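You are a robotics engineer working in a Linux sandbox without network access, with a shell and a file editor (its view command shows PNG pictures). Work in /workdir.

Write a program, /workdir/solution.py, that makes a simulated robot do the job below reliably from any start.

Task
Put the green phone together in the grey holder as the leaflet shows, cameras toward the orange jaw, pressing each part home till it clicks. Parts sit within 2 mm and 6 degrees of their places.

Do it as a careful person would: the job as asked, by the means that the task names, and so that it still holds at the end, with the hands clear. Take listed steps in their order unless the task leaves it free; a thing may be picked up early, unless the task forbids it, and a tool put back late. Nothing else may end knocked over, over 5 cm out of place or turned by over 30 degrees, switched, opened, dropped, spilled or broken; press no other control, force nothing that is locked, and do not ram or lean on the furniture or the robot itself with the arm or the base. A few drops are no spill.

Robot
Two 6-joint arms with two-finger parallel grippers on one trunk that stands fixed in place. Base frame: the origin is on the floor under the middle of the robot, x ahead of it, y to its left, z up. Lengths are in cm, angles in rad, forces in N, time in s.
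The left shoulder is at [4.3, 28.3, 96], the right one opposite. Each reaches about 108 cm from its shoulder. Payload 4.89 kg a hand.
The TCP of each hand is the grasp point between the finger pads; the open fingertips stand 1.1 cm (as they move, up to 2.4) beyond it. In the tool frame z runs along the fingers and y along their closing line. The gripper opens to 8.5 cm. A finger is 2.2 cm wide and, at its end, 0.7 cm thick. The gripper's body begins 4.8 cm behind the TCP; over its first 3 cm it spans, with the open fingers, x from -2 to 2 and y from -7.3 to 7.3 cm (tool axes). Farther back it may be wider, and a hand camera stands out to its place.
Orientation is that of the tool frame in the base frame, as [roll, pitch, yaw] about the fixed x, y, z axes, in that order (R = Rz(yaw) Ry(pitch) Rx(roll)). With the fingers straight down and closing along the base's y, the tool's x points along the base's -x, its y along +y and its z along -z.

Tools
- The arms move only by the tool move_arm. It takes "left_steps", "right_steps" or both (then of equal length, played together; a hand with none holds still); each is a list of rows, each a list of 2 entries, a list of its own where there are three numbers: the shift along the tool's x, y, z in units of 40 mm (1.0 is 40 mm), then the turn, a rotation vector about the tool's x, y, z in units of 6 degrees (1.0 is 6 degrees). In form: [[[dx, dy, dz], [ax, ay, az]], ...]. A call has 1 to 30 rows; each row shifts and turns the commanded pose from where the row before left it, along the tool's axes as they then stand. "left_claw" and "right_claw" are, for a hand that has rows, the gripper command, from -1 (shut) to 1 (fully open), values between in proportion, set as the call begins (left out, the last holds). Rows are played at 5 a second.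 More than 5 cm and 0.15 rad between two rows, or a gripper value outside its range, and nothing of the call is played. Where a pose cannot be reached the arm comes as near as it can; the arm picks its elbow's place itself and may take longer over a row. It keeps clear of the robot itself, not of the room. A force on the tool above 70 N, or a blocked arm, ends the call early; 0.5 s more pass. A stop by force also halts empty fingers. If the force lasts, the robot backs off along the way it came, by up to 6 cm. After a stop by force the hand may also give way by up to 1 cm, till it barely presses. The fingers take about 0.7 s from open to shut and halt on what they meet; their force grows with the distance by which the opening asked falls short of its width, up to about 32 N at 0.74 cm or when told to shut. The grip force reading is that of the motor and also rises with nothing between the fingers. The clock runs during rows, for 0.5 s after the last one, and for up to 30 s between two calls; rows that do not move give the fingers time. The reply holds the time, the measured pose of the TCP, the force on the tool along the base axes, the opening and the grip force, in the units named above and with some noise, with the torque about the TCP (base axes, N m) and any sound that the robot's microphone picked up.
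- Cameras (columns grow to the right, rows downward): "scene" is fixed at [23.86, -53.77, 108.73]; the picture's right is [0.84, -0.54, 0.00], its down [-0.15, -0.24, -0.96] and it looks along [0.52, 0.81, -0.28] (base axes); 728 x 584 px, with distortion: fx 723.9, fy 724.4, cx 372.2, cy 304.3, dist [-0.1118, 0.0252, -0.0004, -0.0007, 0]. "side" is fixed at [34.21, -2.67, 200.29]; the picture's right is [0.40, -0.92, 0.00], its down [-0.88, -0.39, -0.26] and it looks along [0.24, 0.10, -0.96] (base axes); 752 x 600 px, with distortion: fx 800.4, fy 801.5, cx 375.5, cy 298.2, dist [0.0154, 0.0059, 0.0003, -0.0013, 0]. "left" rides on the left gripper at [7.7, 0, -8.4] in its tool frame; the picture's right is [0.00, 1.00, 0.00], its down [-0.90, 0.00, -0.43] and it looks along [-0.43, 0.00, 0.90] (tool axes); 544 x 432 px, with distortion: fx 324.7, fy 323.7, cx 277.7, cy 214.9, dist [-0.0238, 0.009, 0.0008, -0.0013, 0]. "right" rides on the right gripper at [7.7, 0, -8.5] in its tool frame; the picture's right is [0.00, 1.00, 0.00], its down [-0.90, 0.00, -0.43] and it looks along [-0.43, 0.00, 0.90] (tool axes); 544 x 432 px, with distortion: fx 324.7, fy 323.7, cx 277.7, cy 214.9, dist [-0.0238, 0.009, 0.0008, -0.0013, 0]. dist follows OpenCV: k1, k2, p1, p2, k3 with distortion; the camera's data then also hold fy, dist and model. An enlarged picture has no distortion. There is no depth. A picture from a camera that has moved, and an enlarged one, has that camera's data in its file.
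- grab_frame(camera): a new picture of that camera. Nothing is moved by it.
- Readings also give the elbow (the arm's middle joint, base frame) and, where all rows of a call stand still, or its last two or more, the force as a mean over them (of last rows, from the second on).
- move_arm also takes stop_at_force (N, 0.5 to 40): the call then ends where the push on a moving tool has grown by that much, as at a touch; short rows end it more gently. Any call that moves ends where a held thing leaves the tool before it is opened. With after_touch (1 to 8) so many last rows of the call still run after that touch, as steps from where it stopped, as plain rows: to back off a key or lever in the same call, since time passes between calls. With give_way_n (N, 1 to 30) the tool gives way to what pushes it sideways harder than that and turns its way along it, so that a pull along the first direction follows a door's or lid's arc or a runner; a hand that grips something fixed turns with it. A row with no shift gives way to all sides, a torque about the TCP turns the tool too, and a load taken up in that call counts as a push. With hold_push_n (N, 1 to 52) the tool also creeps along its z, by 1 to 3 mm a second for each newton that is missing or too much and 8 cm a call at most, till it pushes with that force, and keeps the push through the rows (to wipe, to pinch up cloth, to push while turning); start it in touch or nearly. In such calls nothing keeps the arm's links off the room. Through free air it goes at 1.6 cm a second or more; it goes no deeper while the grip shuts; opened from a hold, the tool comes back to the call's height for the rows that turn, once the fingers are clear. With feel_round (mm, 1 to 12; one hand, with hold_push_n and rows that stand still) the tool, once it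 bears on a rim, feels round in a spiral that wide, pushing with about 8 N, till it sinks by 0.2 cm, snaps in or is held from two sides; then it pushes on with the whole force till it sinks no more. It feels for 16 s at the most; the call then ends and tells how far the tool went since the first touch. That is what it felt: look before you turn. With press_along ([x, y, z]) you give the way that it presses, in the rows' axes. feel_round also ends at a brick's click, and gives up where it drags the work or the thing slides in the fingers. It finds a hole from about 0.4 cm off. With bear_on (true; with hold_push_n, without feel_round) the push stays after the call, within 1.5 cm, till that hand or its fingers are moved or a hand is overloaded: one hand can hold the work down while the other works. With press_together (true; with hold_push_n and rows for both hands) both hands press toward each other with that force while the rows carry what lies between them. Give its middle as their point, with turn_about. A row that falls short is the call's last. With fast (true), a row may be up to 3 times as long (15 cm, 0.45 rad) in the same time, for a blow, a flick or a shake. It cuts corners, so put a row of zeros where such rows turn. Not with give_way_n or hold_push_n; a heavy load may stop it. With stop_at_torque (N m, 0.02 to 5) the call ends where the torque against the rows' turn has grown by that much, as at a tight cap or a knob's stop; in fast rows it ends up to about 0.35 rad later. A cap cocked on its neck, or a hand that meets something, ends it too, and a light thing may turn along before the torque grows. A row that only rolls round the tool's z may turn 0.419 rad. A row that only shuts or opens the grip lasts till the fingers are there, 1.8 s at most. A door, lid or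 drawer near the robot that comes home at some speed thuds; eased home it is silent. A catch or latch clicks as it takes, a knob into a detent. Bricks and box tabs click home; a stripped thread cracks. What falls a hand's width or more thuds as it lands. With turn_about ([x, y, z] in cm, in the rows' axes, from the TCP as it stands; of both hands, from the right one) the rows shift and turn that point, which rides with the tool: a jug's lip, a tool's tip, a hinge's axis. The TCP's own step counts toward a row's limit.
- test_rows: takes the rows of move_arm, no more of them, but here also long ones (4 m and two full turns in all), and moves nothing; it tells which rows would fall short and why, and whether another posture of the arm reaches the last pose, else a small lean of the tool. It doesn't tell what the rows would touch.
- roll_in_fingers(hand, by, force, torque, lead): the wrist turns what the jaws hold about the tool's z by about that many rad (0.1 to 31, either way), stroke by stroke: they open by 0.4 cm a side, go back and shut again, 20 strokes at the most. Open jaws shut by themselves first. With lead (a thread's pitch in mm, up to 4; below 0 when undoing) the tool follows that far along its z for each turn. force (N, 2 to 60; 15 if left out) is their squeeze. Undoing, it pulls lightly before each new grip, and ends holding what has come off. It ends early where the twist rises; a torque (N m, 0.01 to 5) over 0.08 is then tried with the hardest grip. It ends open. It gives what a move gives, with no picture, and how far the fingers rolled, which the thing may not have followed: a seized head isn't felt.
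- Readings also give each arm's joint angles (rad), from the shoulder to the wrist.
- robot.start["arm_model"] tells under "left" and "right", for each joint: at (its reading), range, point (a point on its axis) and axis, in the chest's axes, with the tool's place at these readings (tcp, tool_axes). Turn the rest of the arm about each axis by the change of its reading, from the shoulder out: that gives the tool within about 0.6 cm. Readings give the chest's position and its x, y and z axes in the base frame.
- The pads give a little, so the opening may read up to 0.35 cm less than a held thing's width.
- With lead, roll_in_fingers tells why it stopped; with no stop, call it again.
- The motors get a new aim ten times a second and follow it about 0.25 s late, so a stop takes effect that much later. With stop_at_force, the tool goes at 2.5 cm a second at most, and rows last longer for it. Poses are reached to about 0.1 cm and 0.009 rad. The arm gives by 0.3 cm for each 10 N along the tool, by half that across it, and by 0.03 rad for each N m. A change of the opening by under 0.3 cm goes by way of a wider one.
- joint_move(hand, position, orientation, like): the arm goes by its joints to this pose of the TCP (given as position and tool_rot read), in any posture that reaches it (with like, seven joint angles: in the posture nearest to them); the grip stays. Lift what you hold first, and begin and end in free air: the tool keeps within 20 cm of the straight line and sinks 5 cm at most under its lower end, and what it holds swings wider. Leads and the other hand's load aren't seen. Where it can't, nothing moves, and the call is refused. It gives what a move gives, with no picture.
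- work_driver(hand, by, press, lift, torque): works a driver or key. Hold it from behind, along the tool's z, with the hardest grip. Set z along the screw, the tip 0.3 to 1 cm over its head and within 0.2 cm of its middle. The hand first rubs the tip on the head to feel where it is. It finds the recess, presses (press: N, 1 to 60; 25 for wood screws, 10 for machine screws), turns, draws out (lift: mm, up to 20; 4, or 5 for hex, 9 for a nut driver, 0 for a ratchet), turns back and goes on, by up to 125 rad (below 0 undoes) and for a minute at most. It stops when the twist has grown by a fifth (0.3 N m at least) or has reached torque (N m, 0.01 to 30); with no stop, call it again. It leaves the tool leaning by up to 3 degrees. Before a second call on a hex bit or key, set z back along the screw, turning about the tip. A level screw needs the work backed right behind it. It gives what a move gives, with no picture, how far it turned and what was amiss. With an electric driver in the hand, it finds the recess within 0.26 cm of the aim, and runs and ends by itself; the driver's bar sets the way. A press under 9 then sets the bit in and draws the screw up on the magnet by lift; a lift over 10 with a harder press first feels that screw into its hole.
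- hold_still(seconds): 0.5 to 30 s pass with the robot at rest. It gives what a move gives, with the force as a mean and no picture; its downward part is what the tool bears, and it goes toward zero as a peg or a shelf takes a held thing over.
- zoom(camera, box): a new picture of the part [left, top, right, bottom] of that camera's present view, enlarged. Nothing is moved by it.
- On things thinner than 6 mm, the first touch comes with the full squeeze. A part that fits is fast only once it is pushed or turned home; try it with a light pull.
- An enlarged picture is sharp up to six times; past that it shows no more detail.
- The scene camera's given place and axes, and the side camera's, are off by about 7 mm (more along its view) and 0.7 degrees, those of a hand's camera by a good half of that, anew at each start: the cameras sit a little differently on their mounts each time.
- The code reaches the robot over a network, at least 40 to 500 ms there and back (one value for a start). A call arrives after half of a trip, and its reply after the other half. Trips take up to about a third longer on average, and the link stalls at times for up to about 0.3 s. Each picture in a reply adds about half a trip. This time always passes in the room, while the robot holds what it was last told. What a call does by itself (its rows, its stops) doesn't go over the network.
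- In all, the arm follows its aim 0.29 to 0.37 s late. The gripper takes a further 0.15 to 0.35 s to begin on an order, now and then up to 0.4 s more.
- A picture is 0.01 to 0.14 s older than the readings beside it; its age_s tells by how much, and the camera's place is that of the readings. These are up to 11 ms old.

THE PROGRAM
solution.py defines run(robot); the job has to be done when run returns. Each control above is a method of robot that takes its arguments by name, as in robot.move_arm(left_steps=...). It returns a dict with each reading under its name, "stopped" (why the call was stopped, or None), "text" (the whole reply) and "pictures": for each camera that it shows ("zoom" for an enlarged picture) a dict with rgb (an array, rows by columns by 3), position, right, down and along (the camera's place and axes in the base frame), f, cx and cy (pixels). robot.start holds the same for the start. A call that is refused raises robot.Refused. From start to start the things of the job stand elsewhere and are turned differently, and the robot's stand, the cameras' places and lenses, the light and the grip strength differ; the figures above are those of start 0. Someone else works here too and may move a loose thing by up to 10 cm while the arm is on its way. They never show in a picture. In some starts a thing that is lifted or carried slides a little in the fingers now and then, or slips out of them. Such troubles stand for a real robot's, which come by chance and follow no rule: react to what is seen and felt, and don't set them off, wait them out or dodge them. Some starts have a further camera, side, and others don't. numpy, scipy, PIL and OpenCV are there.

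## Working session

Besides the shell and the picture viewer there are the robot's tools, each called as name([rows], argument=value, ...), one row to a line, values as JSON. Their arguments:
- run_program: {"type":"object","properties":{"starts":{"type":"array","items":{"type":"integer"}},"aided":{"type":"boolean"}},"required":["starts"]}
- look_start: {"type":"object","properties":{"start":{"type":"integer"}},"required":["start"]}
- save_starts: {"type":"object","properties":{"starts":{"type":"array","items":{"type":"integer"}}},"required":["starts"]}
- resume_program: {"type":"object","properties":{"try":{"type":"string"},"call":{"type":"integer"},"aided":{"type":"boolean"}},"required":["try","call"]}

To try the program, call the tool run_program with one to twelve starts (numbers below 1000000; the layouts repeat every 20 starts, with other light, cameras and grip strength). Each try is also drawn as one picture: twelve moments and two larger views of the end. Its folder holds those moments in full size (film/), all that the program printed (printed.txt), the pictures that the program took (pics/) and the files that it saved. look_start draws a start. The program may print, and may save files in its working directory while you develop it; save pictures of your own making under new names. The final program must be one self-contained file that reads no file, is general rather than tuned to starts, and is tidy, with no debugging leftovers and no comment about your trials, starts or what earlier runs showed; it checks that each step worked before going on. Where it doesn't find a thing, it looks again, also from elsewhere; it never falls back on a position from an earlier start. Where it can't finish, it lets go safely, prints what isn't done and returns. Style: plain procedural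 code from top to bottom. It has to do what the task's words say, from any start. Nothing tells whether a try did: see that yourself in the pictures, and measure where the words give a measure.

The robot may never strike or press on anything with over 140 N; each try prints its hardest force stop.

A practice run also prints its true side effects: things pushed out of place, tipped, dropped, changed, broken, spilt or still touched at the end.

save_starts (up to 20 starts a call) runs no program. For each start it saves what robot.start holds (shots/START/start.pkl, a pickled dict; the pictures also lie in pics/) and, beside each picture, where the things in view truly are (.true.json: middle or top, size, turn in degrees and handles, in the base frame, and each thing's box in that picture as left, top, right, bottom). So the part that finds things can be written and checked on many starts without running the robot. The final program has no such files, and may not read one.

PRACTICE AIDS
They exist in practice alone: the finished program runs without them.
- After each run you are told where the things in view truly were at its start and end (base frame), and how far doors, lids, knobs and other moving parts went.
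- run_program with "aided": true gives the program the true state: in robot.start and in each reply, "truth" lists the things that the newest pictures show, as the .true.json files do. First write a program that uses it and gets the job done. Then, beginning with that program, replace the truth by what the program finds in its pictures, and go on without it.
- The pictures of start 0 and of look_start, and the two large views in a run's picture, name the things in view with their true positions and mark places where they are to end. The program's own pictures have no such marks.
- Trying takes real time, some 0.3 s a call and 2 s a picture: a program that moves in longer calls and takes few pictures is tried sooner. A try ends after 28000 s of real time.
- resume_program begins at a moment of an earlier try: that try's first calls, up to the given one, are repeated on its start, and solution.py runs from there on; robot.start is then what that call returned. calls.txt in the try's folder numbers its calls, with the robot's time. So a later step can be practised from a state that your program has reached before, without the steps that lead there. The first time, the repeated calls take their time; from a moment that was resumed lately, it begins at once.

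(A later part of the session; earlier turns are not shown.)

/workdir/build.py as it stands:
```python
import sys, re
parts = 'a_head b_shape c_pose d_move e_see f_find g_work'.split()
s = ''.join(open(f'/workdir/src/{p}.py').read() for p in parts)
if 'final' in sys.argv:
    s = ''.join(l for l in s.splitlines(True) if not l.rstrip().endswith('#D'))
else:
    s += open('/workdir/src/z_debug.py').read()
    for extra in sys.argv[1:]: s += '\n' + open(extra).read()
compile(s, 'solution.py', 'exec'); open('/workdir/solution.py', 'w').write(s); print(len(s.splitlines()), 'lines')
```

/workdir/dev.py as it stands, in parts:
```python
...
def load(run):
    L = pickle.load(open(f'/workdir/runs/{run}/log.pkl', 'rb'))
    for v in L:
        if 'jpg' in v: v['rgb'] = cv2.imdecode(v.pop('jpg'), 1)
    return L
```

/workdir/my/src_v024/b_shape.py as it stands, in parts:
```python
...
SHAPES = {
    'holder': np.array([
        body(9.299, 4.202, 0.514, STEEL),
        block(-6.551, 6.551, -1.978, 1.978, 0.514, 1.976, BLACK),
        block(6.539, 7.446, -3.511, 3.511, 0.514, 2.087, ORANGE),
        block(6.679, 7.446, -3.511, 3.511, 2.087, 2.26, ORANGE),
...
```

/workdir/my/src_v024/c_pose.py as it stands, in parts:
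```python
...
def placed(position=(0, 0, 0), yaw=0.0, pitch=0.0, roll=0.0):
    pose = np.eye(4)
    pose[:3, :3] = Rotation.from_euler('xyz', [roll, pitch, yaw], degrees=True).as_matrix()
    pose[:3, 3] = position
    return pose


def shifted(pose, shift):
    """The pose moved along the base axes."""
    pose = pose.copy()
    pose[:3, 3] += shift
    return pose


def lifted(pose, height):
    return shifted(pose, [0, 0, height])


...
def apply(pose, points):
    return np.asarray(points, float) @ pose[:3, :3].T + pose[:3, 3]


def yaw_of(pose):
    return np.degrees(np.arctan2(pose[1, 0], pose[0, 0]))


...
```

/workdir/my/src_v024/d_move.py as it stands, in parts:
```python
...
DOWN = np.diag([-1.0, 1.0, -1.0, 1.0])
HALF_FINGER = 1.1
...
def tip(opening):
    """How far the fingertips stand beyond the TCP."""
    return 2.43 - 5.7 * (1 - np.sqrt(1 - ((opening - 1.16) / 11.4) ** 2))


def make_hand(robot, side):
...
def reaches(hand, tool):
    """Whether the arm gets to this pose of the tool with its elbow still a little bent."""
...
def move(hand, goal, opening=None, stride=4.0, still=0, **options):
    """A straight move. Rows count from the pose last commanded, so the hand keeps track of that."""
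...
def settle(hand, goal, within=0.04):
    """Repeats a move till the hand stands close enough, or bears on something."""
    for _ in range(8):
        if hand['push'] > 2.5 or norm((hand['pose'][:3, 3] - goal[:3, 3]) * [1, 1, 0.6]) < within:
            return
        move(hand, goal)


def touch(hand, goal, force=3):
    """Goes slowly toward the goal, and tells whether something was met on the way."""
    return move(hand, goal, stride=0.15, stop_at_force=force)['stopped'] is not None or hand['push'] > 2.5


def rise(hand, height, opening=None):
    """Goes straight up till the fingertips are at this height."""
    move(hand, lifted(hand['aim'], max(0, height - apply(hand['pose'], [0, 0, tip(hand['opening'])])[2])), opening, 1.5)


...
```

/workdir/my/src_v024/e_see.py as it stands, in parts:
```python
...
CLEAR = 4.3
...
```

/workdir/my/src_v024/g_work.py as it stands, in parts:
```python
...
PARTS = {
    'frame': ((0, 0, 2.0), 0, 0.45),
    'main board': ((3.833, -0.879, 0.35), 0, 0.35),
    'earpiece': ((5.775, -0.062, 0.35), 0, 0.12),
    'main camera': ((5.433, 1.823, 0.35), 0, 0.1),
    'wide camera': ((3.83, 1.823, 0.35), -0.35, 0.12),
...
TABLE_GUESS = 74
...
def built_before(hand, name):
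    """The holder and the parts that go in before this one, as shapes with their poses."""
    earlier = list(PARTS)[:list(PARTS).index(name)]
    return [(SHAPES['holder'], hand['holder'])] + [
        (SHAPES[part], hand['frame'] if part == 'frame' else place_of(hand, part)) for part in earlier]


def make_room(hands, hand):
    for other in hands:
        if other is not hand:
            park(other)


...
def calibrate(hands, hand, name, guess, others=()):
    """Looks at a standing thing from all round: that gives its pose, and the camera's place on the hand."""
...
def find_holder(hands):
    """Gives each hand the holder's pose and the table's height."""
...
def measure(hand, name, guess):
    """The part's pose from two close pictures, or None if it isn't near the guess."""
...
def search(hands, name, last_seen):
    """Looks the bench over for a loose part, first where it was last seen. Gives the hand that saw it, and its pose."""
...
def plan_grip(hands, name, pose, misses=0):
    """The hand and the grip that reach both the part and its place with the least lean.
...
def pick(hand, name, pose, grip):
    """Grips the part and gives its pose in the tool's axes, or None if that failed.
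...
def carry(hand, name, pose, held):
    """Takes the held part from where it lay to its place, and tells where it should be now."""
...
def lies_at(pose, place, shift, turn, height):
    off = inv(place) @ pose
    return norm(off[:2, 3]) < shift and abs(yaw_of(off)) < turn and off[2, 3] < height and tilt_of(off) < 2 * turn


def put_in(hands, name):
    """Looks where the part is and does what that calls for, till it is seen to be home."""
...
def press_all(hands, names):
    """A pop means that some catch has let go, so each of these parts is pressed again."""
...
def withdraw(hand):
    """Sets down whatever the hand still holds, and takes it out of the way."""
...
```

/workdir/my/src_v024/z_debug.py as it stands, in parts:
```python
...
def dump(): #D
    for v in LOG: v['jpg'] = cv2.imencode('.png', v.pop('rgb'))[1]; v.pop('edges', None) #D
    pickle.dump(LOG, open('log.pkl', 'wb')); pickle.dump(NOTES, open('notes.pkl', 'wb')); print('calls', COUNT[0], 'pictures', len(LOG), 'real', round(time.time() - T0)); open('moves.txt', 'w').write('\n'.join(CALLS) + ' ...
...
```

```bash
cd /workdir; sed -n 196,250p runs/025_start68/moves.txt | grep -n -e "#" -e heard | cut -c1-200; echo; sed -n 150,195p runs/025_start60/moves.txt | cut -c1-175
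```

```text
1:194 r t 380.9 n 12 at [86.06  6.87 79.5 ] miss [0.04 0.03 1.13] rot [-2.  0. -1.] F [-0.1, 0.1, 1.1] w 0.02 26.8 q4 0.52 heard: snap | stopped in row 7 (
2:    # press r main camera q 3.00 [0.06 0.04 0.04] [-0.  -0.3 -0.1] views [] 
6:    # measure r main camera q 0.99 [ 0.01 -0.03 -0.13] [ 0.  -0.2 -0. ] views [60, 61] 
7:    # lies r main camera q 0.00 [ 0.03 -0.02 -0.01] [ 0.1 -0.6 -0.1] views [] 
12:    # press l frame q 3.00 [-0.12 -0.01 -0.25] [-0.1  0.1 -0. ] views [] 
14:    # press l frame q 6.00 [-0.12 -0.01 -0.25] [-0.1  0.1 -0. ] views [] 
16:    # press l frame q 10.00 [-0.12 -0.01 -0.25] [-0.1  0.1 -0. ] views [] 
18:    # press l frame q 14.00 [-0.1  -0.02 -0.24] [-0.1  0.2 -0. ] views [] 
23:    # press l main board q 3.00 [ 0.02 -0.04 -0.05] [-0.1  0.1  0.2] views [] 
25:    # press l main board q 6.00 [ 0.02 -0.04 -0.06] [-0.1  0.1  0.2] views [] 
27:    # press l main board q 10.00 [ 0.02 -0.04 -0.06] [-0.1  0.1  0.2] views [] 
29:    # press l main board q 14.00 [ 0.03 -0.04 -0.07] [-0.1  0.1  0.2] views [] 
33:217 l t 429.2 n 12 at [86.4   4.95 79.36] miss [0.04 0.04 1.14] rot [-2.  1. -6.] F [-0.5, 0.3, 1.1] w 0.01 26.8 q4 0.92 heard: snap | stopped in row 7 (
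34:    # press l earpiece q 3.00 [ 0.04  0.04 -0.06] [-0.1  0.1 -0.3] views [] 
39:    # press l main camera q 3.00 [ 0.04  0.01 -0.05] [-0.1  0.1 -0.3] views [] 
41:    # press l main camera q 6.00 [ 0.05  0.01 -0.06] [-0.1  0.1 -0.3] views [] 
43:    # press l main camera q 10.00 [ 0.05  0.01 -0.05] [-0.1 -0.2 -0.3] views [] 
45:    # press l main camera q 14.00 [ 0.06  0.01 -0.06] [ 0.1 -0.2 -0.3] views [] 
49:    # scout r wide camera q 0.70 [ 81.02 -12.96  75.22] [0. 0. 0.] views [62] 
52:    # measure r wide camera q 0.99 [ 0.02 -0.07 -0.05] [ 0.1 -0.1 -1.8] views [63, 64] 
53:    # lies r wide camera q 0.00 [ -2.74 -19.87  -1.17] [ 0.1 -0.1 -1.6] views [] 
55:    # check r wide camera q 1.00 [-0.03 -0.   -0.01] [-0.  0.  0.] views [65] 

158 r t 240.5 n 10 at [75.96  9.98 80.04] miss [ 0.12  0.1  -0.07] rot [-6. -3.  2.] F [-0.6, 0.6, 0.5] w 1.81 22.7 q4 0.71 
    # held r earpiece q 0.82 [-0.   -0.04  0.  ] [ 0.6 -0.2  0. ] views [47] 
    # slid r earpiece q 0.82 [-0.02 -0.04  0.03] [ 0.5 -0.2  0. ] views [47] 
160 r t 241.8 n 1 at [75.96  9.98 79.44] miss [ 0.11  0.07 -0.01] rot [-6. -3.  2.] F [0.0, 0.3, -0.8] w 1.81 22.8 q4 0.72 
161 r t 242.8 n 1 at [75.87  9.89 79.58] miss [ 0.02 -0.02  0.13] rot [-6. -3.  2.] F [-0.2, 0.7, -0.3] w 1.81 22.2 q4 0.73 
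162 r t 243.8 n 1 at [75.75  9.91 79.34] miss [-0.1  -0.   -0.11] rot [-6. -3.  2.] F [-0.5, 0.1, -0.3] w 1.81 22.1 q4 0.73 
163 r t 244.7 n 1 at [75.75  9.89 79.45] miss [-0.1  -0.02 -0.  ] rot [-6. -3.  2.] F [0.0, -0.4, -0.3] w 1.81 23.1 q4 0.73 
164 r t 245.7 n 1 at [75.86  9.86 79.45] miss [ 0.01 -0.05 -0.  ] rot [-6. -3.  2.] F [-0.4, -0.2, -0.2] w 1.81 22.2 q4 0.73 
165 r t 246.7 n 1 at [75.78 10.   79.43] miss [-0.07  0.09 -0.02] rot [-6. -3.  2.] F [0.6, -0.1, -0.2] w 1.81 22.3 q4 0.73 
166 r t 247.7 n 1 at [75.86  9.89 79.45] miss [ 0.01 -0.02 -0.  ] rot [-6. -3.  2.] F [0.6, 0.4, -0.6] w 1.81 22.1 q4 0.73 
167 r t 249.6 n 8 at [75.87  9.87 79.07] miss [ 0.02 -0.04  0.69] rot [-6. -3.  2.] F [-0.7, -1.0, 1.9] w 1.81 21.9 q4 0.73 stopped in row 7 (
    # touch r earpiece q 0.00 [ 0.03 -0.06  0.39] [-0.3 -0.2  0.1] views [] 
168 r t 250.8 n 2 at [75.76  9.97 79.49] miss [-0.09  0.06 -0.11] rot [-6. -3.  2.] F [-0.2, 0.3, 0.5] w 1.81 22.9 q4 0.73 
    # held r earpiece q 1.00 [0. 0. 0.] [ 0.7 -0.3  0. ] views [48] 
    # slid r earpiece q 1.00 [-0.    0.    0.01] [ 0.7 -0.5  0. ] views [48] 
170 r t 252.1 n 1 at [75.86  9.87 79.6 ] miss [ 0.01 -0.04  0.15] rot [-6. -3.  2.] F [0.7, 0.1, 0.3] w 1.81 22.3 q4 0.73 
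171 r t 253.1 n 1 at [75.85  9.86 79.47] miss [ 0.   -0.05  0.02] rot [-6. -3.  2.] F [-0.5, 0.3, 0.2] w 1.81 22.2 q4 0.73 
172 r t 254.0 n 1 at [75.9   9.98 79.46] miss [0.05 0.07 0.01] rot [-6. -3.  2.] F [0.5, -0.7, 0.9] w 1.81 22.2 q4 0.72 
173 r t 255.0 n 1 at [75.78  9.99 79.49] miss [-0.07  0.08  0.04] rot [-6. -3.  2.] F [0.2, -0.1, -0.2] w 1.81 22.2 q4 0.73 
174 r t 256.0 n 1 at [75.85  9.86 79.38] miss [ 0.   -0.05 -0.07] rot [-6. -3.  2.] F [0.3, -0.8, -0.1] w 1.81 22.5 q4 0.73 
175 r t 257.0 n 1 at [75.86  9.95 79.47] miss [0.01 0.04 0.02] rot [-6. -3.  2.] F [0.4, -0.1, -0.1] w 1.81 22.7 q4 0.72 
176 r t 258.0 n 1 at [75.87  9.84 79.47] miss [ 0.02 -0.07  0.02] rot [-6. -3.  2.] F [0.0, 0.4, 0.0] w 1.81 21.8 q4 0.73 
177 r t 258.9 n 1 at [75.86  9.84 79.46] miss [ 0.01 -0.07  0.01] rot [-6. -3.  2.] F [0.7, -0.5, -0.6] w 1.81 22.2 q4 0.73 
178 r t 260.9 n 8 at [75.76  9.9  79.09] miss [-0.09 -0.01  0.71] rot [-6. -3.  2.] F [-0.4, 0.2, 0.4] w 1.81 22.2 q4 0.73 stopped in row 7 (
    # touch r earpiece q 1.00 [-0.08 -0.03  0.41] [-0.3 -0.2  0.1] views [] 
179 r t 262.0 n 2 at [75.88  9.88 79.61] miss [ 0.03 -0.03  0.01] rot [-6. -3.  2.] F [0.6, -1.1, -0.2] w 1.81 22.9 q4 0.72 
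    # held r earpiece q 1.00 [-0. -0.  0.] [ 0.6 -0.3  0. ] views [49] 
    # slid r earpiece q 1.00 [-0.   -0.    0.01] [ 0.7 -0.5  0. ] views [49] 
181 r t 263.4 n 1 at [75.88  9.88 79.38] miss [ 0.03 -0.03 -0.07] rot [-6. -3.  2.] F [0.3, 0.3, 0.6] w 1.81 22.2 q4 0.73 
182 r t 264.4 n 1 at [75.88  9.88 79.4 ] miss [ 0.03 -0.03 -0.05] rot [-6. -3.  2.] F [-1.2, 0.5, 0.4] w 1.81 22.0 q4 0.73 
183 r t 265.3 n 1 at [75.89 10.02 79.49] miss [0.04 0.11 0.04] rot [-6. -3.  2.] F [1.2, -0.1, 0.5] w 1.81 21.8 q4 0.72 
184 r t 266.3 n 1 at [75.87  9.9  79.4 ] miss [ 0.02 -0.01 -0.05] rot [-6. -3.  2.] F [-0.4, -0.8, 0.6] w 1.81 22.4 q4 0.73 
185 r t 267.8 n 7 at [75.8  10.03 79.06] miss [-0.05  0.12  0.68] rot [-6. -3.  2.] F [0.4, 0.1, 0.3] w 1.81 22.4 q4 0.73 stopped in row 4 (
    # touch r earpiece q 2.00 [-0.04  0.1   0.38] [-0.3 -0.2  0.1] views [] 
186 r t 268.9 n 2 at [75.84  9.81 79.6 ] miss [-0.01 -0.1   0.  ] rot [-6. -3.  2.] F [0.0, 0.2, 0.1] w 1.81 22.0 q4 0.73 
    # held r earpiece q 0.99 [-0.  0.  0.] [ 0.6 -0.3  0. ] views [50] 
    # slid r earpiece q 0.99 [-0.  0.  0.] [ 0.6 -0.5  0. ] views [50] 
188 r t 270.3 n 1 at [75.86  9.89 79.46] miss [ 0.01 -0.02  0.01] rot [-6. -3.  2.] F [-0.5, -0.1, -0.5] w 1.81 22.4 q4 0.72 
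189 r t 272.0 n 8 at [75.91  9.9  79.08] miss [ 0.06 -0.01  0.7 ] rot [-6. -3.  2.] F [0.6, 0.6, 0.9] w 1.81 22.6 q4 0.73 stopped in row 6 (
    # touch r earpiece q 3.00 [ 0.07 -0.02  0.4 ] [-0.3 -0.2  0.1] views [] 
190 r t 273.9 n 2 at [76.    9.88 79.06] miss [ 0.09 -0.02  0.1 ] rot [-8. -3.  3.] F [0.6, -1.3, 1.3] w 2.13 0.9 q4 0.72 
    # released r earpiece q 0.00 [76.    9.88 79.06] [-179.3    0.4 -179.8] views [] 
191 r t 275.1 n 2 at [75.81  9.9  80.59] miss [-0.16  0.01 -0.13] rot [-6. -3.  2.] F [-0.3, 1.0, 0.2] w 2.13 0.2 q4 0.72 
192 r t 276.7 n 4 at [78.33 12.99 81.5 ] miss [-0.17  0.1  -0.07] rot [-1. -0.  4.] F [0.11, 0.23, 0.48] w 2.79 0.0 q4 0.35 
194 r t 278.4 n 4 at [78.6   6.7  81.67] miss [ 0.1  -0.19  0.1 ] rot [-1. -0.  2.] F [0.39, -0.39, -0.24] w 2.79 0.1 q4 0.68 
    # measure r earpiece q 0.67 [-0.13  0.03  0.2 ] [0.4 9.  0.4] views [51, 52] 
```

```bash
cd /workdir; ls runs | sed 's/_.*//' | uniq -c | tr '\n' ' '; ls runs/025_start60; cat > ev.py <<'EOF'
import sys, pickle, numpy as np, glob
from numpy.linalg import inv, norm
from scipy.spatial.transform import Rotation
np.set_printoptions(suppress=True, linewidth=200, precision=2)
for d in sorted(sum([glob.glob(f'/workdir/runs/{a}*') for a in sys.argv[1:]], [])):
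    try: N = pickle.load(open(d + '/notes.pkl', 'rb'))
    except Exception: continue
    out = []
    for i, n in enumerate(N):
        rel = inv(n['ref']) @ n['pose'] if n['ref'] is not None and n['ref'].shape == (4, 4) else n['pose']
        if n['kind'] == 'check' and (n['share'] < .6 or norm(rel[:3, 3]) > .15): out.append('CHECK %s %.2f %s' % (n['name'], n['share'], rel[:3, 3]))
        if n['kind'] == 'lost': out.append('LOST %s held=%d t=%d' % (n['name'], n['share'], n['time']))
        if n['kind'] == 'measure' and n['share'] < .6 and N[i-1]['kind'] == 'scout' and N[i-1]['share'] > .45: out.append('MEAS %s %.2f' % (n['name'], n['share']))
        if n['kind'] == 'slid' and n['share'] > .7 and norm(rel[:3, 3]) > .25: out.append('slid %s %s t=%d' % (n['name'], rel[:3, 3], n['time']))
    print(d.split('/')[-1], out)
EOF
python3 ev.py 015 016 017 018 019 024 025 | cut -c1-330
```

```text
      1 002       1 003       1 004       1 005       1 006       1 007       1 008       1 009       1 010       1 011       1 012       1 013       1 014       1 015       1 016       6 017       3 018      12 019       1 020       2 021       6 022       6 023      10 024      12 025 calls.txt
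film
film.png
log.pkl
moves.txt
notes.pkl
pics
printed.txt
solution.py
018_start21 []
018_start44 ['MEAS battery 0.41']
018_start56 []
019_start40 []
019_start42 ['LOST battery held=0 t=594', 'LOST back shell held=0 t=759', 'MEAS back shell 0.34', 'LOST back shell held=0 t=826']
019_start43 ['slid earpiece [-0.24  0.07  0.36] t=212']
019_start45 ['LOST battery held=0 t=619', 'LOST battery held=0 t=655', 'LOST back shell held=0 t=816']
019_start46 []
019_start47 []
019_start48 []
019_start49 []
019_start50 []
019_start51 []
019_start52 ['LOST main camera held=0 t=327']
019_start53 []
024_start21 []
024_start42 []
024_start44 ['slid usb board [-0.17 -0.    0.23] t=550']
024_start45 []
024_start52 []
024_start54 []
024_start55 []
024_start57 ['LOST frame held=0 t=79']
024_start58 []
024_start59 ['slid battery [-0.    0.   -0.49] t=722', 'slid board cover [ 0.03  0.02 -0.28] t=812', 'slid board cover [ 0.16  0.02 -0.27] t=826', 'slid board cover [ 0.17  0.01 -0.26] t=831', 'slid board cover [ 0.16  0.02 -0.25] t=846', 'slid board cover [ 0.15  0.02 -0.23] t=852']
025_start60 []
025_start61 []
025_start62 ['slid usb board [ 0.19 -0.01 -0.24] t=462']
025_start63 ['LOST main board held=1 t=214']
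025_start64 []
025_start65 []
025_start66 []
025_start67 []
025_start68 []
025_start69 []
025_start70 []
025_start71 []
```

```bash
cd /workdir; ls shots | tr '\n' ' '; ls shots/0 shots/0/pics; python3 - <<'EOF'
import json,glob
f=glob.glob('/workdir/shots/0/pics/*side*.true.json')[0]; print(open(f).read()[:600])
EOF
```

```text
0 1 10 11 12 13 14 15 16 17 18 19 2 3 4 5 6 7 8 9 shots/0:
pics
start.pkl

shots/0/pics:
000_left.json
000_left.png
000_left.true.json
000_right.json
000_right.png
000_right.true.json
000_scene.json
000_scene.png
000_scene.true.json
000_side.json
000_side.png
000_side.true.json
{"time_s": 0.0, "things": [{"name": "bare phone frame", "centre": [70.7, 23.8, 75.5], "size": [5.8, 13.0, 0.6], "yaw": -90.0, "tilt": 0, "foot_top_z": [75.2, 75.8], "box": [283, 193, 346, 275]}, {"name": "main board", "centre": [62.4, 1.2, 75.4], "size": [3.4, 2.6, 0.3], "yaw": -95.0, "tilt": 0, "foot_top_z": [75.2, 75.5], "box": [409, 321, 435, 345]}, {"name": "main camera", "centre": [73.4, 1.1, 75.5], "size": [1.5, 1.5, 0.6], "yaw": -95.0, "tilt": 0, "foot_top_z": [75.2, 75.8], "box": [442, 266, 455, 279]}, {"name": "earpiece", "centre": [67.4, -9.1, 75.4], "size": [1.8, 0.9, 0.5], "yaw": -
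```

```bash
cd /workdir; cat > mv.py <<'EOF'
import sys, pickle, numpy as np, glob, json
from numpy.linalg import inv, norm
KEY = {'frame': 'bare phone frame', 'battery': 'slim battery', 'back shell': 'green back shell'}
for d in sorted(sum([glob.glob(f'/workdir/runs/{a}*') for a in sys.argv[1:]], [])):
    N = pickle.load(open(d + '/notes.pkl', 'rb')); s = int(d.split('start')[-1]); T = {}
    for f in glob.glob(f'/workdir/shots/{s % 20}/pics/*.true.json'):
        for t in json.load(open(f))['things']: T[t['name']] = t
    seen = set(); out = []
    for n in N:
        if n['kind'] == 'lies' and n['name'] not in seen:
            seen.add(n['name']); t = T.get(KEY.get(n['name'], n['name']))
            e = norm(n['pose'][:2, 3] - t['centre'][:2])
            if e > .5: out.append((n['name'], round(e, 1), n['pose'][:3, 3].round(1).tolist(), t['centre']))
    print(d.split('/')[-1], out) if out else None
EOF
python3 mv.py 017 018 019 024 025; python3 - <<'EOF'
import json,glob
for s in range(20):
    T={}
    for f in glob.glob(f'/workdir/shots/{s}/pics/*.true.json'):
        for t in json.load(open(f))['things']: T[t['name']] = t
    print(s, T['green back shell']['centre'], T['green back shell']['yaw'], T['green back shell']['tilt'], 'side' if glob.glob(f'/workdir/shots/{s}/pics/*side*') else '', sorted(k for k in T if 'carton' not in k and 'mat' not in k)[-30:] if s==0 else '')
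EOF
```

```text
0 [56.2, 32.0, 74.6] 174.0 4 side ['bare phone frame', 'board cover', 'earpiece', 'green back shell', 'green phone leaflet', 'loudspeaker', 'main board', 'main camera', 'port cover', 'red tape gun', 'slim battery', 'usb board', 'vibration motor', 'wide camera']
1 [62.4, 20.4, 75.0] -90.0 0 side 
2 [73.5, 29.0, 75.0] -102.0 0 side 
3 [74.7, 19.0, 75.0] -87.0 0 side 
4 [57.1, 10.9, 74.7] -158.0 4 side 
5 [76.1, 19.8, 74.6] -81.0 4 side 
6 [65.4, 10.1, 74.6] -177.0 4 side 
7 [67.0, 12.1, 74.6] -175.0 4 side 
8 [71.4, 25.3, 75.0] -84.0 0 side 
9 [69.5, 35.6, 75.0] -86.0 0 side 
10 [67.0, 30.8, 75.0] -92.0 0 side 
11 [68.1, 34.6, 75.0] -77.0 0 side 
12 [59.5, 25.8, 74.4] -180.0 0 side 
13 [60.7, 29.7, 75.0] -85.0 0 side 
14 [76.2, 14.3, 75.0] -84.0 0 side 
15 [66.5, 13.5, 74.7] -178.0 5 side 
16 [84.6, 13.9, 75.0] -94.0 0 side 
17 [70.5, 20.2, 74.6] -171.0 4 side 
18 [66.1, 34.8, 75.0] -77.0 0 side 
19 [72.3, 18.6, 74.7] -8.0 3 side Traceback (most recent call last):
  File "/workdir/mv.py", line 5, in <module>
    N = pickle.load(open(d + '/notes.pkl', 'rb')); s = int(d.split('start')[-1]); T = {}
                    ~~~~^^^^^^^^^^^^^^^^^^^^^^^^
FileNotFoundError: [Errno 2] No such file or directory: '/workdir/runs/017_start24/notes.pkl'
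```

```bash
cd /workdir; python3 mv.py 018 019 024 025; echo ---; for r in runs/017*; do echo $r $(ls $r | tr '\n' ' '); done
```

```text
---
runs/017_start24 calls.txt film film.png log.pkl moves.txt pics printed.txt solution.py
runs/017_start29 calls.txt film film.png log.pkl moves.txt pics printed.txt solution.py
runs/017_start32 calls.txt film film.png log.pkl moves.txt pics printed.txt solution.py
runs/017_start36 calls.txt film film.png log.pkl moves.txt pics printed.txt solution.py
runs/017_start37 calls.txt film film.png log.pkl moves.txt pics printed.txt solution.py
runs/017_start39 calls.txt film film.png log.pkl moves.txt pics printed.txt solution.py
```

```bash
cd /workdir; python3 - <<'EOF'
import pickle,glob
for d in sorted(glob.glob('runs/02[0-3]*/res.pkl')):
    print(d)
    for r in pickle.load(open(d,'rb')): print('   ', r['name'], r['f'], r['at'], r['lands'], r.get('ok'), r.get('pics'), r['view'])
EOF
for r in 019_start42 019_start45 019_start52 024_start57; do grep -B3 -A6 "# lost" runs/$r/moves.txt | grep -e "# l" -e " n " | cut -c1-150 | head -24; echo; done | head -70
```

```text
runs/022_start1/res.pkl
462 l t 591.4 n 1 at [86.19 26.27 77.49] miss [ 0.   -0.    0.01] rot [ 1. -5.  4.] F [-0.21, -0.08, 0.07] w 4.51 1.8 q4 1.05 
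463 l t 593.5 n 1 at [86.14 26.26 77.49] miss [-0.05 -0.01  0.  ] rot [ 3. -6.  4.] F [0.35, 0.09, 0.42] w 4.51 21.1 q4 1.05 
464 l t 594.6 n 2 at [86.12 26.24 79.71] miss [-0.03 -0.02 -0.11] rot [ 1. -5.  4.] F [-0.2, -0.1, -0.2] w 3.47 0.2 q4 1.04 
    # lost l battery q 0.00 [-0.02 -0.02  2.22] [-0.1 -0.  -0. ] views [] 
465 l t 595.4 n 1 at [86.12 26.25 79.69] miss [-0.01  0.   -0.94] rot [ 1. -5.  4.] F [0.5, 0.0, 0.4] w 3.86 0.1 q4 1.04 stopped in row 1 (left hand):
466 l t 596.9 n 4 at [90.59 29.28 83.12] miss [-0.09 -0.02 -0.  ] rot [ 2. -5.  2.] F [0.23, 0.3, 0.48] w 5.48 0.0 q4 0.80 
468 l t 598.5 n 4 at [90.76 23.21 83.  ] miss [ 0.08 -0.09 -0.12] rot [ 2. -5.  2.] F [0.17, -0.42, 0.24] w 5.48 0.1 q4 0.72 
    # lies l battery q 0.00 [ 6.89 21.51 -1.12] [  0.5   0.  -17.9] views [] 
470 l t 601.9 n 5 at [86.31 26.62 79.29] miss [0.13 0.12 0.  ] rot [-2. -4.  4.] F [-0.27, 0.02, -0.2] w 5.33 0.0 q4 1.04 
597 l t 756.1 n 1 at [73.48 29.01 76.71] miss [ 0.   -0.    0.01] rot [ 3. -6.  2.] F [-0.11, -0.16, 0.3] w 5.82 21.6 q4 1.59 
598 l t 757.2 n 2 at [73.49 29.02 79.56] miss [ 0.01  0.01 -0.02] rot [ 3. -6.  2.] F [-0.4, -0.3, -0.6] w 5.82 21.9 q4 1.58 
599 l t 759.8 n 11 at [78.92  8.9  79.66] miss [-1.09  3.91 -0.11] rot [  2.   1. -32.] F [0.2, -1.5, 0.9] w 5.14 0.1 q4 1.12 stopped in row 10 (left 
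    # lost l back shell q 0.00 [  9.55 -18.51   2.94] [ 0.1  0.4 10.3] views [] 
600 l t 760.7 n 1 at [78.93  9.16 80.38] miss [0.01 0.26 0.02] rot [-0. -1.  0.] F [-0.3, 0.2, 0.5] w 5.14 0.1 q4 1.11 
601 l t 762.4 n 5 at [82.87 11.91 90.83] miss [ 0.1  -0.02 -0.01] rot [ 1. -2. -2.] F [-0.14, 0.45, 0.28] w 6.75 0.1 q4 0.88 
603 l t 764.0 n 4 at [82.74  5.77 90.89] miss [-0.03 -0.16  0.05] rot [ 1. -2. -2.] F [0.11, -0.19, 0.19] w 6.75 0.2 q4 0.74 
605 l t 766.3 n 4 at [81.59 13.62 90.93] miss [0.01 0.28 0.11] rot [ 1. -2. -2.] F [-0.21, 0.59, -0.19] w 6.75 0.0 q4 0.98 
607 l t 767.9 n 4 at [81.59  7.19 90.78] miss [ 0.01 -0.15 -0.04] rot [ 1. -2. -2.] F [-0.02, -0.77, 0.4] w 6.75 0.1 q4 0.84 
645 l t 823.8 n 1 at [77.91 11.45 77.18] miss [-0.    0.    0.01] rot [ 2. -1. -1.] F [0.14, 0.41, 0.22] w 5.85 21.5 q4 1.36 
646 l t 824.8 n 2 at [77.79 11.46 79.39] miss [-0.12  0.01 -0.02] rot [ 2. -1. -1.] F [0.9, -0.6, 0.4] w 5.85 21.6 q4 1.36 
647 l t 826.5 n 4 at [80.08  5.01 79.98] miss [-0.03  0.13  0.1 ] rot [-6.  2. -0.] F [-0.2, 0.0, 0.5] w 5.19 0.1 q4 0.98 stopped in row 4 (left hand)
    # lost l back shell q 0.00 [ 2.02 -6.2   0.22] [23.1  0.9 -1.1] views [] 
648 l t 827.4 n 1 at [80.05  5.02 80.31] miss [-0.03  0.01 -0.04] rot [-6.  2.  2.] F [-1.3, 0.2, 0.3] w 5.19 0.1 q4 0.98 
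649 l t 829.0 n 5 at [83.91  8.14 90.9 ] miss [ 0.08  0.01 -0.14] rot [-4.  2.  1.] F [-0.19, 0.2, 0.61] w 6.81 0.0 q4 0.73 

470 l t 615.4 n 1 at [92.03 13.47 77.47] miss [-0.    0.    0.01] rot [-6. -1. -0.] F [0.03, 0.15, 0.35] w 4.5 30.1 q4 0.52 
471 l t 616.6 n 2 at [92.2  13.61 79.84] miss [ 0.17  0.14 -0.05] rot [-6. -1. -0.] F [0.7, 0.4, -0.1] w 4.5 30.2 q4 0.49 
472 l t 619.5 n 10 at [84.24 -4.83 80.07] miss [0.04 0.18 0.11] rot [-4.  1. -1.] F [0.5, -0.3, 0.4] w 3.91 0.3 q4 0.44 stopped in row 10 (left hand):
    # lost l battery q 0.00 [ -6.91 -18.66   2.57] [-0.2 -0.   2.8] views [] 
473 l t 620.5 n 1 at [84.21 -4.83 80.56] miss [-0.03  0.   -0.03] rot [-4.  1. -1.] F [0.9, 0.2, 0.0] w 3.91 0.0 q4 0.43 
474 l t 622.0 n 4 at [88.01 -1.98 84.01] miss [-0.01 -0.13 -0.09] rot [-5.  6.  1.] F [0.25, 0.26, 0.52] w 5.5 0.1 q4 0.41 
476 l t 623.8 n 4 at [87.25 -7.89 84.56] miss [-0.09 -0.04  0.11] rot [-3.  3. -1.] F [0.16, -0.24, 0.0] w 5.5 0.1 q4 0.38 
    # lies l battery q 0.00 [0.25 0.35 0.25] [ 0.  -1.  -0.1] views [] 
478 l t 629.0 n 16 at [52.16 40.04 99.78] miss [ 0.16  0.04 -0.22] rot [-9.  3. -2.] F [1.1, 0.5, 0.6] w 5.5 0.1 q4 2.00 
499 r t 654.6 n 7 at [84.34 -4.91 78.94] miss [-0.03  0.07  0.56] rot [  2.  -0. -14.] F [0.3, -0.7, -0.1] w 4.51 29.0 q4 0.76 stopped in row 6 (
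500 r t 655.5 n 2 at [84.33 -4.85 79.11] miss [-0.04  0.13 -0.37] rot [  2.   1. -13.] F [-0.9, 0.7, 0.4] w 3.87 0.0 q4 0.76 heard: snap | stopped in 
    # lost r battery q 0.00 [-0.2  -0.15  0.15] [ 0.1  0.6 -0.5] views [] 
501 r t 656.8 n 2 at [84.23 -4.78 80.52] miss [-0.1   0.07 -0.1 ] rot [  2.   1. -13.] F [-0.2, -0.3, 0.6] w 3.87 0.1 q4 0.75 
502 r t 658.3 n 4 at [88.46 -1.87 83.02] miss [ 0.   -0.05  0.21] rot [  6.   2. -12.] F [0.1, 0.27, 0.43] w 5.48 0.1 q4 0.42 
504 r t 660.0 n 4 at [88.87 -7.65 82.42] miss [ 0.01  0.17 -0.09] rot [  4.  -3. -11.] F [-0.15, 0.02, -0.52] w 5.48 0.0 q4 0.48 
    # lies r battery q 0.00 [-0.03 -0.04 -0.01] [ 0.  -0.1 -0.7] views [] 
506 r t 663.8 n 10 at [ 80.53 -21.39 106.68] miss [-0.13 -0.34 -0.09] rot [  2.  -3. -11.] F [-0.55, -0.26, 0.5] w 8.49 0.2 q4 0.84 
625 l t 813.5 n 1 at [78.22 20.21 76.78] miss [0.   0.01 0.02] rot [-9.  5. -0.] F [-0.18, 0.44, 0.62] w 5.79 28.8 q4 1.47 
626 l t 814.6 n 2 at [78.04 20.16 79.63] miss [-0.18 -0.05  0.  ] rot [-10.   7.  -0.] F [0.5, 0.0, -0.6] w 5.79 29.6 q4 1.47 
627 l t 816.6 n 12 at [82.34  8.73 80.09] miss [-4.75 13.79 -0.23] rot [-39.   0.  85.] F [0.0, -0.4, -1.1] w 5.24 0.0 q4 1.12 stopped in row 7 (left 
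    # lost l back shell q 0.00 [  2.25 -11.96   2.51] [ 1.6  0.7 -4.1] views [] 
628 l t 817.5 n 1 at [82.29  8.87 80.31] miss [-0.05  0.14 -0.05] rot [ 2. -2.  2.] F [0.6, -0.6, -0.5] w 5.24 0.1 q4 1.12 
629 l t 819.2 n 5 at [84.26 11.67 90.72] miss [ 0.14  0.19 -0.07] rot [2. 2. 2.] F [-0.61, 0.31, 0.68] w 6.82 0.1 q4 0.80 
631 l t 821.0 n 4 at [84.04  5.61 90.85] miss [-0.08  0.13  0.06] rot [2. 2. 2.] F [-0.1, -0.22, 0.39] w 6.82 0.0 q4 0.65 

220 l t 324.9 n 1 at [81.26 -2.38 77.78] miss [-0. -0.  0.] rot [-6.  0. -4.] F [0.01, -0.09, 0.0] w 1.53 12.6 q4 0.72 
221 l t 326.1 n 2 at [81.23 -2.41 80.1 ] miss [-0.03 -0.03 -0.  ] rot [-6.  0. -4.] F [0.6, 0.5, 0.1] w 1.53 12.5 q4 0.70 
222 l t 327.9 n 7 at [80.75  7.79 80.35] miss [ 0.38 -3.96  0.12] rot [ 1. -5. 10.] F [-0.1, 0.5, 0.3] w 0.88 0.0 q4 1.01 stopped in row 6 (left hand)
    # lost l main camera q 0.00 [-0.21 10.18  2.53] [-0.2 -0.1 -1. ] views [] 
223 l t 328.9 n 1 at [80.75  7.68 80.77] miss [ 0.   -0.11  0.02] rot [ 0. -6.  8.] F [0.6, -0.2, -0.1] w 0.88 0.0 q4 1.01 
224 l t 330.5 n 4 at [83.35 10.63 83.03] miss [-0.13 -0.19  0.07] rot [ 2. -7.  7.] F [0.0, 0.22, 0.36] w 2.45 0.0 q4 0.93 
226 l t 332.4 n 4 at [83.42  4.7  83.03] miss [-0.06 -0.12  0.07] rot [ 2. -7.  6.] F [0.09, -0.42, 0.16] w 2.45 0.0 q4 0.78 
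228 l t 334.9 n 4 at [81.58 11.54 85.1 ] miss [-0.06  0.04 -0.14] rot [ 2. -7.  6.] F [-0.02, 0.56, -0.2] w 2.45 0.1 q4 1.01 
230 l t 336.8 n 4 at [81.57  5.48 85.15] miss [-0.07 -0.02 -0.09] rot [ 2. -7.  6.] F [0.21, -0.31, 0.28] w 2.45 0.1 q4 0.88 

 45 l t 75.9 n 1 at [85.55 16.87 76.67] miss [0.   0.01 0.01] rot [2. 3. 2.] F [-0.13, 0.15, 0.41] w 5.79 23.5 q4 0.95 
 46 l t 77.1 n 2 at [85.43 16.89 79.22] miss [-0.12  0.02 -0.01] rot [2. 3. 2.] F [-0.3, 0.6, 0.4] w 5.79 23.7 q4 0.95 
 47 l t 79.1 n 6 at [85.07  4.95 79.2 ] miss [ 0.01 -0.07  0.01] rot [-6.  1.  0.] F [0.1, 1.0, -0.6] w 5.17 0.0 q4 0.70 
    # lost l frame q 0.00 [ -0.48 -11.94   2.46] [0. 0. 0.] views [] 
 48 l t 80.0 n 1 at [85.11  5.01 79.12] miss [ 0.04  0.04 -1.23] rot [-6.  2.  0.] F [0.0, -0.1, -1.3] w 5.17 0.1 q4 0.70 stopped in row 1 (left hand)
 49 l t 82.0 n 6 at [88.44  7.86 91.13] miss [ 0.   -0.06 -0.01] rot [-4. -0.  1.] F [-0.04, 0.16, 0.18] w 6.84 0.0 q4 0.44 
 51 l t 83.8 n 4 at [87.54  1.93 91.43] miss [0.04 0.01 0.08] rot [-4. -0.  0.] F [-0.19, -0.12, 0.04] w 6.84 0.0 q4 0.44 
    # lies l frame q 0.00 [-0.05 -0.02  0.13] [-0.5  0.1  0.2] views [] 
 53 l t 87.3 n 6 at [85.49  4.93 80.91] miss [-0.05 -0.04  0.18] rot [-4.  0. -2.] F [0.19, 0.38, -0.01] w 0.01 36.7 q4 0.96 
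Traceback (most recent call last):
  File "<stdin>", line 4, in <module>
KeyError: 'at'
```

```bash
cd /workdir; python3 - <<'EOF'
import pickle,glob
for d in sorted(glob.glob('runs/023*/res.pkl')):
    print(d)
    for r in pickle.load(open(d,'rb')): print('   ', r['name'], r['f'], r['at'], r['lands'], r.get('ok'), r.get('pics'), r['view'])
EOF
python3 - <<'EOF'
import json,glob
T={}
for f in glob.glob(f'/workdir/shots/3/pics/*.true.json'):
    for t in json.load(open(f))['things']: T[t['name']] = t
for k,t in T.items():
    if 'carton' not in k: print(k,t['centre'],t['size'],t['yaw'],t['foot_top_z'])
EOF
```

```text
runs/023_start1/res.pkl
    frame 0.56 [69.3, 5.4, 77.7] [([69.3, 5.2, 75.7], -90.0, 30)] None None 17
runs/023_start43/res.pkl
    frame 0.86 [80.0, 1.5, 77.8] [([80.0, 1.5, 76.5], -91.0, 4)] True 13 17
    main board 0.72 [82.6, -3.7, 78.0] [([82.5, -5.9, 74.5], -93.0, 10)] False 48 42
    earpiece 0.48 [84.8, -11.0, 77.8] [([84.8, -11.0, 75.9], -90.0, 0)] True 12 90
    main camera 0.27 [88.8, -7.7, 77.7] [([88.8, -7.7, 74.5], -93.0, 18)] True 17 102
    wide camera 0.25 [84.3, -11.4, 77.8] [([84.1, -12.9, 75.2], -93.0, 90)] False 126 119
    usb board 0.31 [84.4, -14.6, 78.0] [([84.4, -14.1, 75.8], -94.0, 17)] False 43 245
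    vibration motor 0.75 [79.1, -2.7, 77.8] [([79.0, -2.7, 76.6], -91.0, 0)] True 12 288
    battery 0.66 [82.1, 6.7, 78.0] [([82.1, 6.4, 74.7], -90.0, 3)] False 45 368
    board cover 0.74 [82.4, -5.4, 78.5] [([82.5, -5.4, 74.8], -91.0, 11)] False 48 413
    port cover 0.08 [73.6, -13.1, 78.4] [([73.6, -13.0, 75.2], -86.0, 26)] False 45 461
    back shell 0.67 [78.3, 6.2, 77.7] [([78.1, 6.0, 75.9], -87.0, 15)] True 24 506
runs/023_start45/res.pkl
    frame 0.52 [84.5, 0.0, 77.8] [([84.6, 0.5, 75.8], -90.0, 23)] None None 17
runs/023_start47/res.pkl
    frame 0.46 [80.2, 6.4, 77.7] [([80.3, 6.4, 74.8], -90.0, 2)] None None 17
runs/023_start50/res.pkl
    frame 0.38 [73.3, 17.4, 78.0] [([73.3, 17.2, 74.6], -91.0, 6)] None None 17
runs/023_start52/res.pkl
    frame 0.39 [75.3, 17.2, 77.7] [([75.3, 17.2, 74.9], -90.0, 13)] None None 17
bare phone frame [80.7, 10.9, 75.5] [5.8, 13.0, 0.6] -87.0 [75.2, 75.8]
main board [79.0, -11.0, 75.4] [3.4, 2.6, 0.3] -95.0 [75.2, 75.5]
main camera [90.0, -11.2, 75.5] [1.5, 1.5, 0.6] -95.0 [75.2, 75.8]
earpiece [83.9, -21.3, 75.4] [1.8, 0.9, 0.5] -95.0 [75.2, 75.7]
wide camera [84.3, -15.9, 75.5] [1.5, 1.3, 0.5] -95.0 [75.2, 75.7]
usb board [89.0, -21.8, 75.4] [3.0, 1.1, 0.3] -95.0 [75.2, 75.5]
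vibration motor [89.5, -16.4, 75.4] [2.0, 1.0, 0.4] -95.0 [75.2, 75.6]
loudspeaker [84.8, -10.7, 75.5] [2.0, 2.3, 0.5] -95.0 [75.2, 75.7]
slim battery [87.7, 19.7, 75.4] [4.5, 6.0, 0.5] -87.0 [75.2, 75.7]
board cover [78.2, -19.0, 75.3] [3.4, 2.6, 0.2] -95.0 [75.2, 75.4]
port cover [73.4, -14.9, 75.3] [3.0, 1.1, 0.2] -95.0 [75.2, 75.4]
green back shell [74.7, 19.0, 75.0] [5.8, 13.0, 0.8] -87.0 [74.6, 75.4]
large parts mat [80.5, 15.1, 74.6] [17.0, 25.0, 1.2] -87.0 [74.0, 75.2]
red tape gun [82.4, 40.4, 76.9] [30.7, 12.5, 5.8] 10.0 [74.0, 79.8]
```

View /workdir/runs/025_start63/film.png

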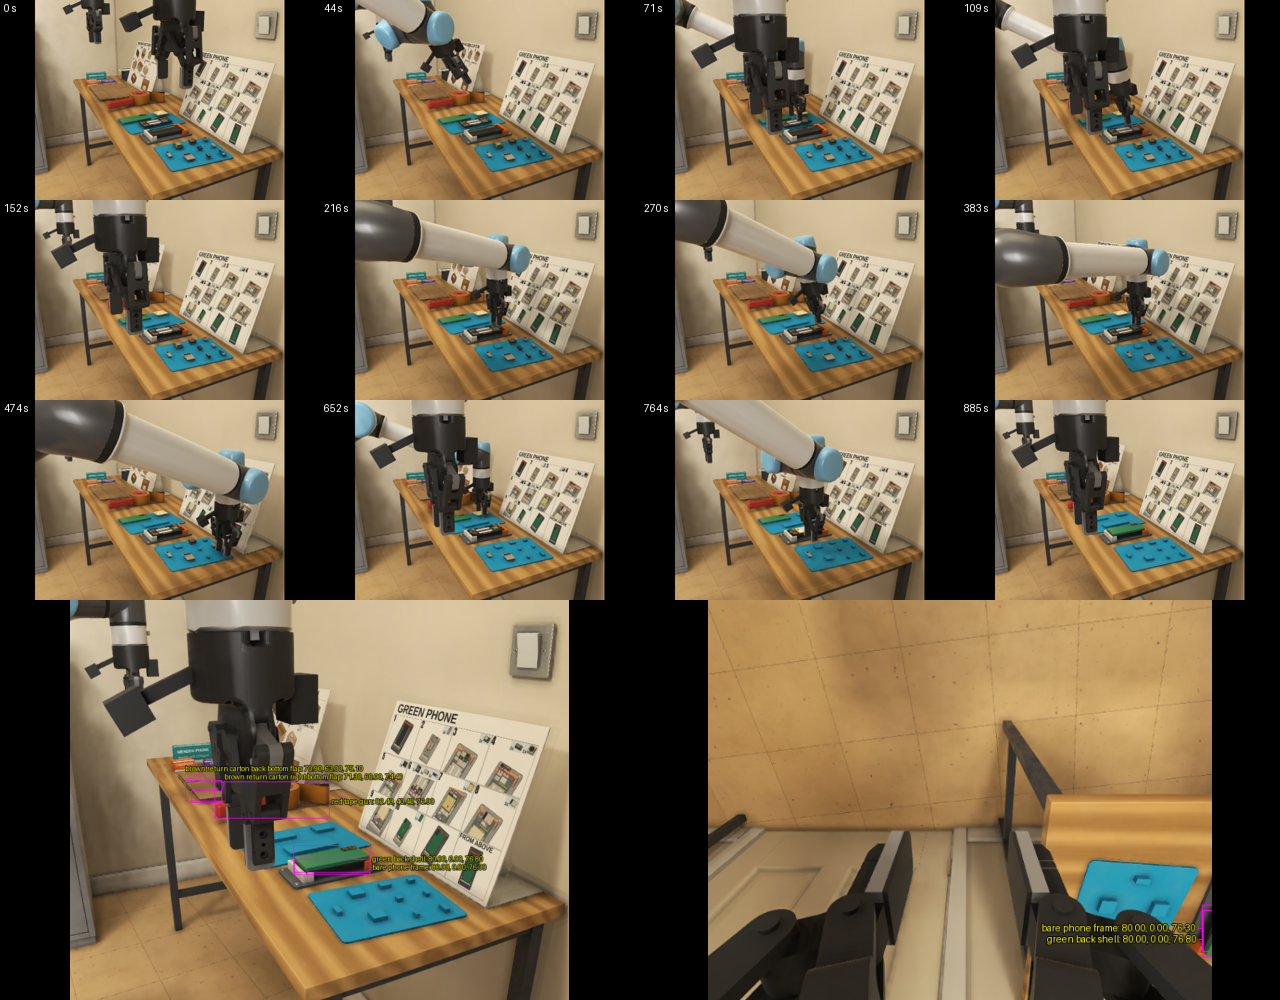

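```bash
cd /workdir; cat > exp17.py <<'EOF'
RES = []; real_let_go = let_go; real_place_of = place_of; OFF = {}
def place_of(hand, name):
    return real_place_of(hand, name) @ OFF.get(name, np.eye(4))
def finger_on(hand, pose, point):
    for lean in range(12, 40, 2):
        goal = placed(point, yaw_of(pose), -lean) @ DOWN @ placed([-HALF_FINGER, 0, -tip(0)])
        if reaches(hand, lifted(goal, 1.5)):
            break
    move(hand, lifted(goal, 1.5), 0, still=3)
    settle(hand, lifted(goal, 0.5), 0.1)
    touch(hand, lifted(goal, -1.2))
    return goal
def drag(hand, name, pose, shift, force):
    goal = finger_on(hand, pose, apply(pose, [0, 0, SHAPES[name][:, 5].max()]))
    a = hand['pose'].copy()
    if not hand['clicked']:
        move(hand, shifted(hand['aim'], shift), stride=0.06, still=3, hold_push_n=force, press_along=(-hand['aim'][2, :3]).tolist())
    b = hand['pose'].copy()
    rise(hand, hand['table'] + CLEAR)
    return (b - a)[:3, 3]
def rel(pose, place):
    o = inv(place) @ pose
    return [int(round(100 * x)) for x in o[:3, 3]] + [int(round(x)) for x in Rotation.from_matrix(o[:3, :3]).as_euler('xyz', degrees=True)]
def run(robot):
    RNG = np.random.default_rng(int(abs(robot.start['right_wrist_force'][0]) * 1000 + abs(robot.start['left_wrist_force'][1]) * 77 + robot.start['left_position'][0] * 100))
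    hands = [make_hand(robot, side) for side in ('left', 'right')]
    for hand in hands: hand['table'] = TABLE_GUESS
    done = []
    try:
        find_holder(hands)
        for name in PARTS:
            for hand in hands: hand['clicked'] = False
            hand, pose = search(hands, name, None)
            hand, grip = plan_grip(hands, name, pose); make_room(hands, hand)
            held = pick(hand, name, pose, grip); r = dict(name=name, steps=[]); RES.append(r); guess = None
            if held is not None:
                a = RNG.uniform(0, 6.283); d = RNG.uniform(0.15, 0.35)
                OFF[name] = placed([d * np.cos(a), d * np.sin(a), 0], RNG.uniform(-3, 3))
                guess = carry(hand, name, pose, held); OFF.clear()
                place = place_of(hand, name)
                for k in range(3):
                    pose = measure(hand, name, guess)
                    if pose is None: r['steps'].append('unseen'); break
                    r['steps'].append((rel(pose, place), hand['clicked'], hand['popped'])); guess = pose
                    if hand['clicked'] or k == 2 or lies_at(pose, place, 0.07, 4, 0.2): break
                    s = (place - pose)[:3, 3] * [1, 1, 0]
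                    r['steps'].append((100 * drag(hand, name, pose, s * (1 + 0.1 / norm(s)), 3)).round().astype(int).tolist())
            print(name, r['steps'], file=open('res.txt', 'a'))
            if not (hand['clicked'] and lies_at(pose, place, 0.2, 6, 0.2)):
                real_search = search
                def first(hands_, name_, last): 
                    globals()['search'] = real_search
                    p = measure(hand, name, guess) if guess is not None else None
                    return (hand, p) if p is not None else real_search(hands_, name_, last)
                globals()['search'] = first
                pose = put_in(hands, name)
            done.append(name)
            if name == 'frame':
                for hand in hands: hand['frame'] = calibrate(hands, hand, name, pose, built_before(hand, name))
            if any(hand['popped'] for hand in hands): print('pop at', name); press_all(hands, done)
    except Exception: traceback.print_exc()
    for hand in hands: withdraw(hand)
    dump()
EOF
python3 build.py exp17.py
```

```text
1064 lines
```

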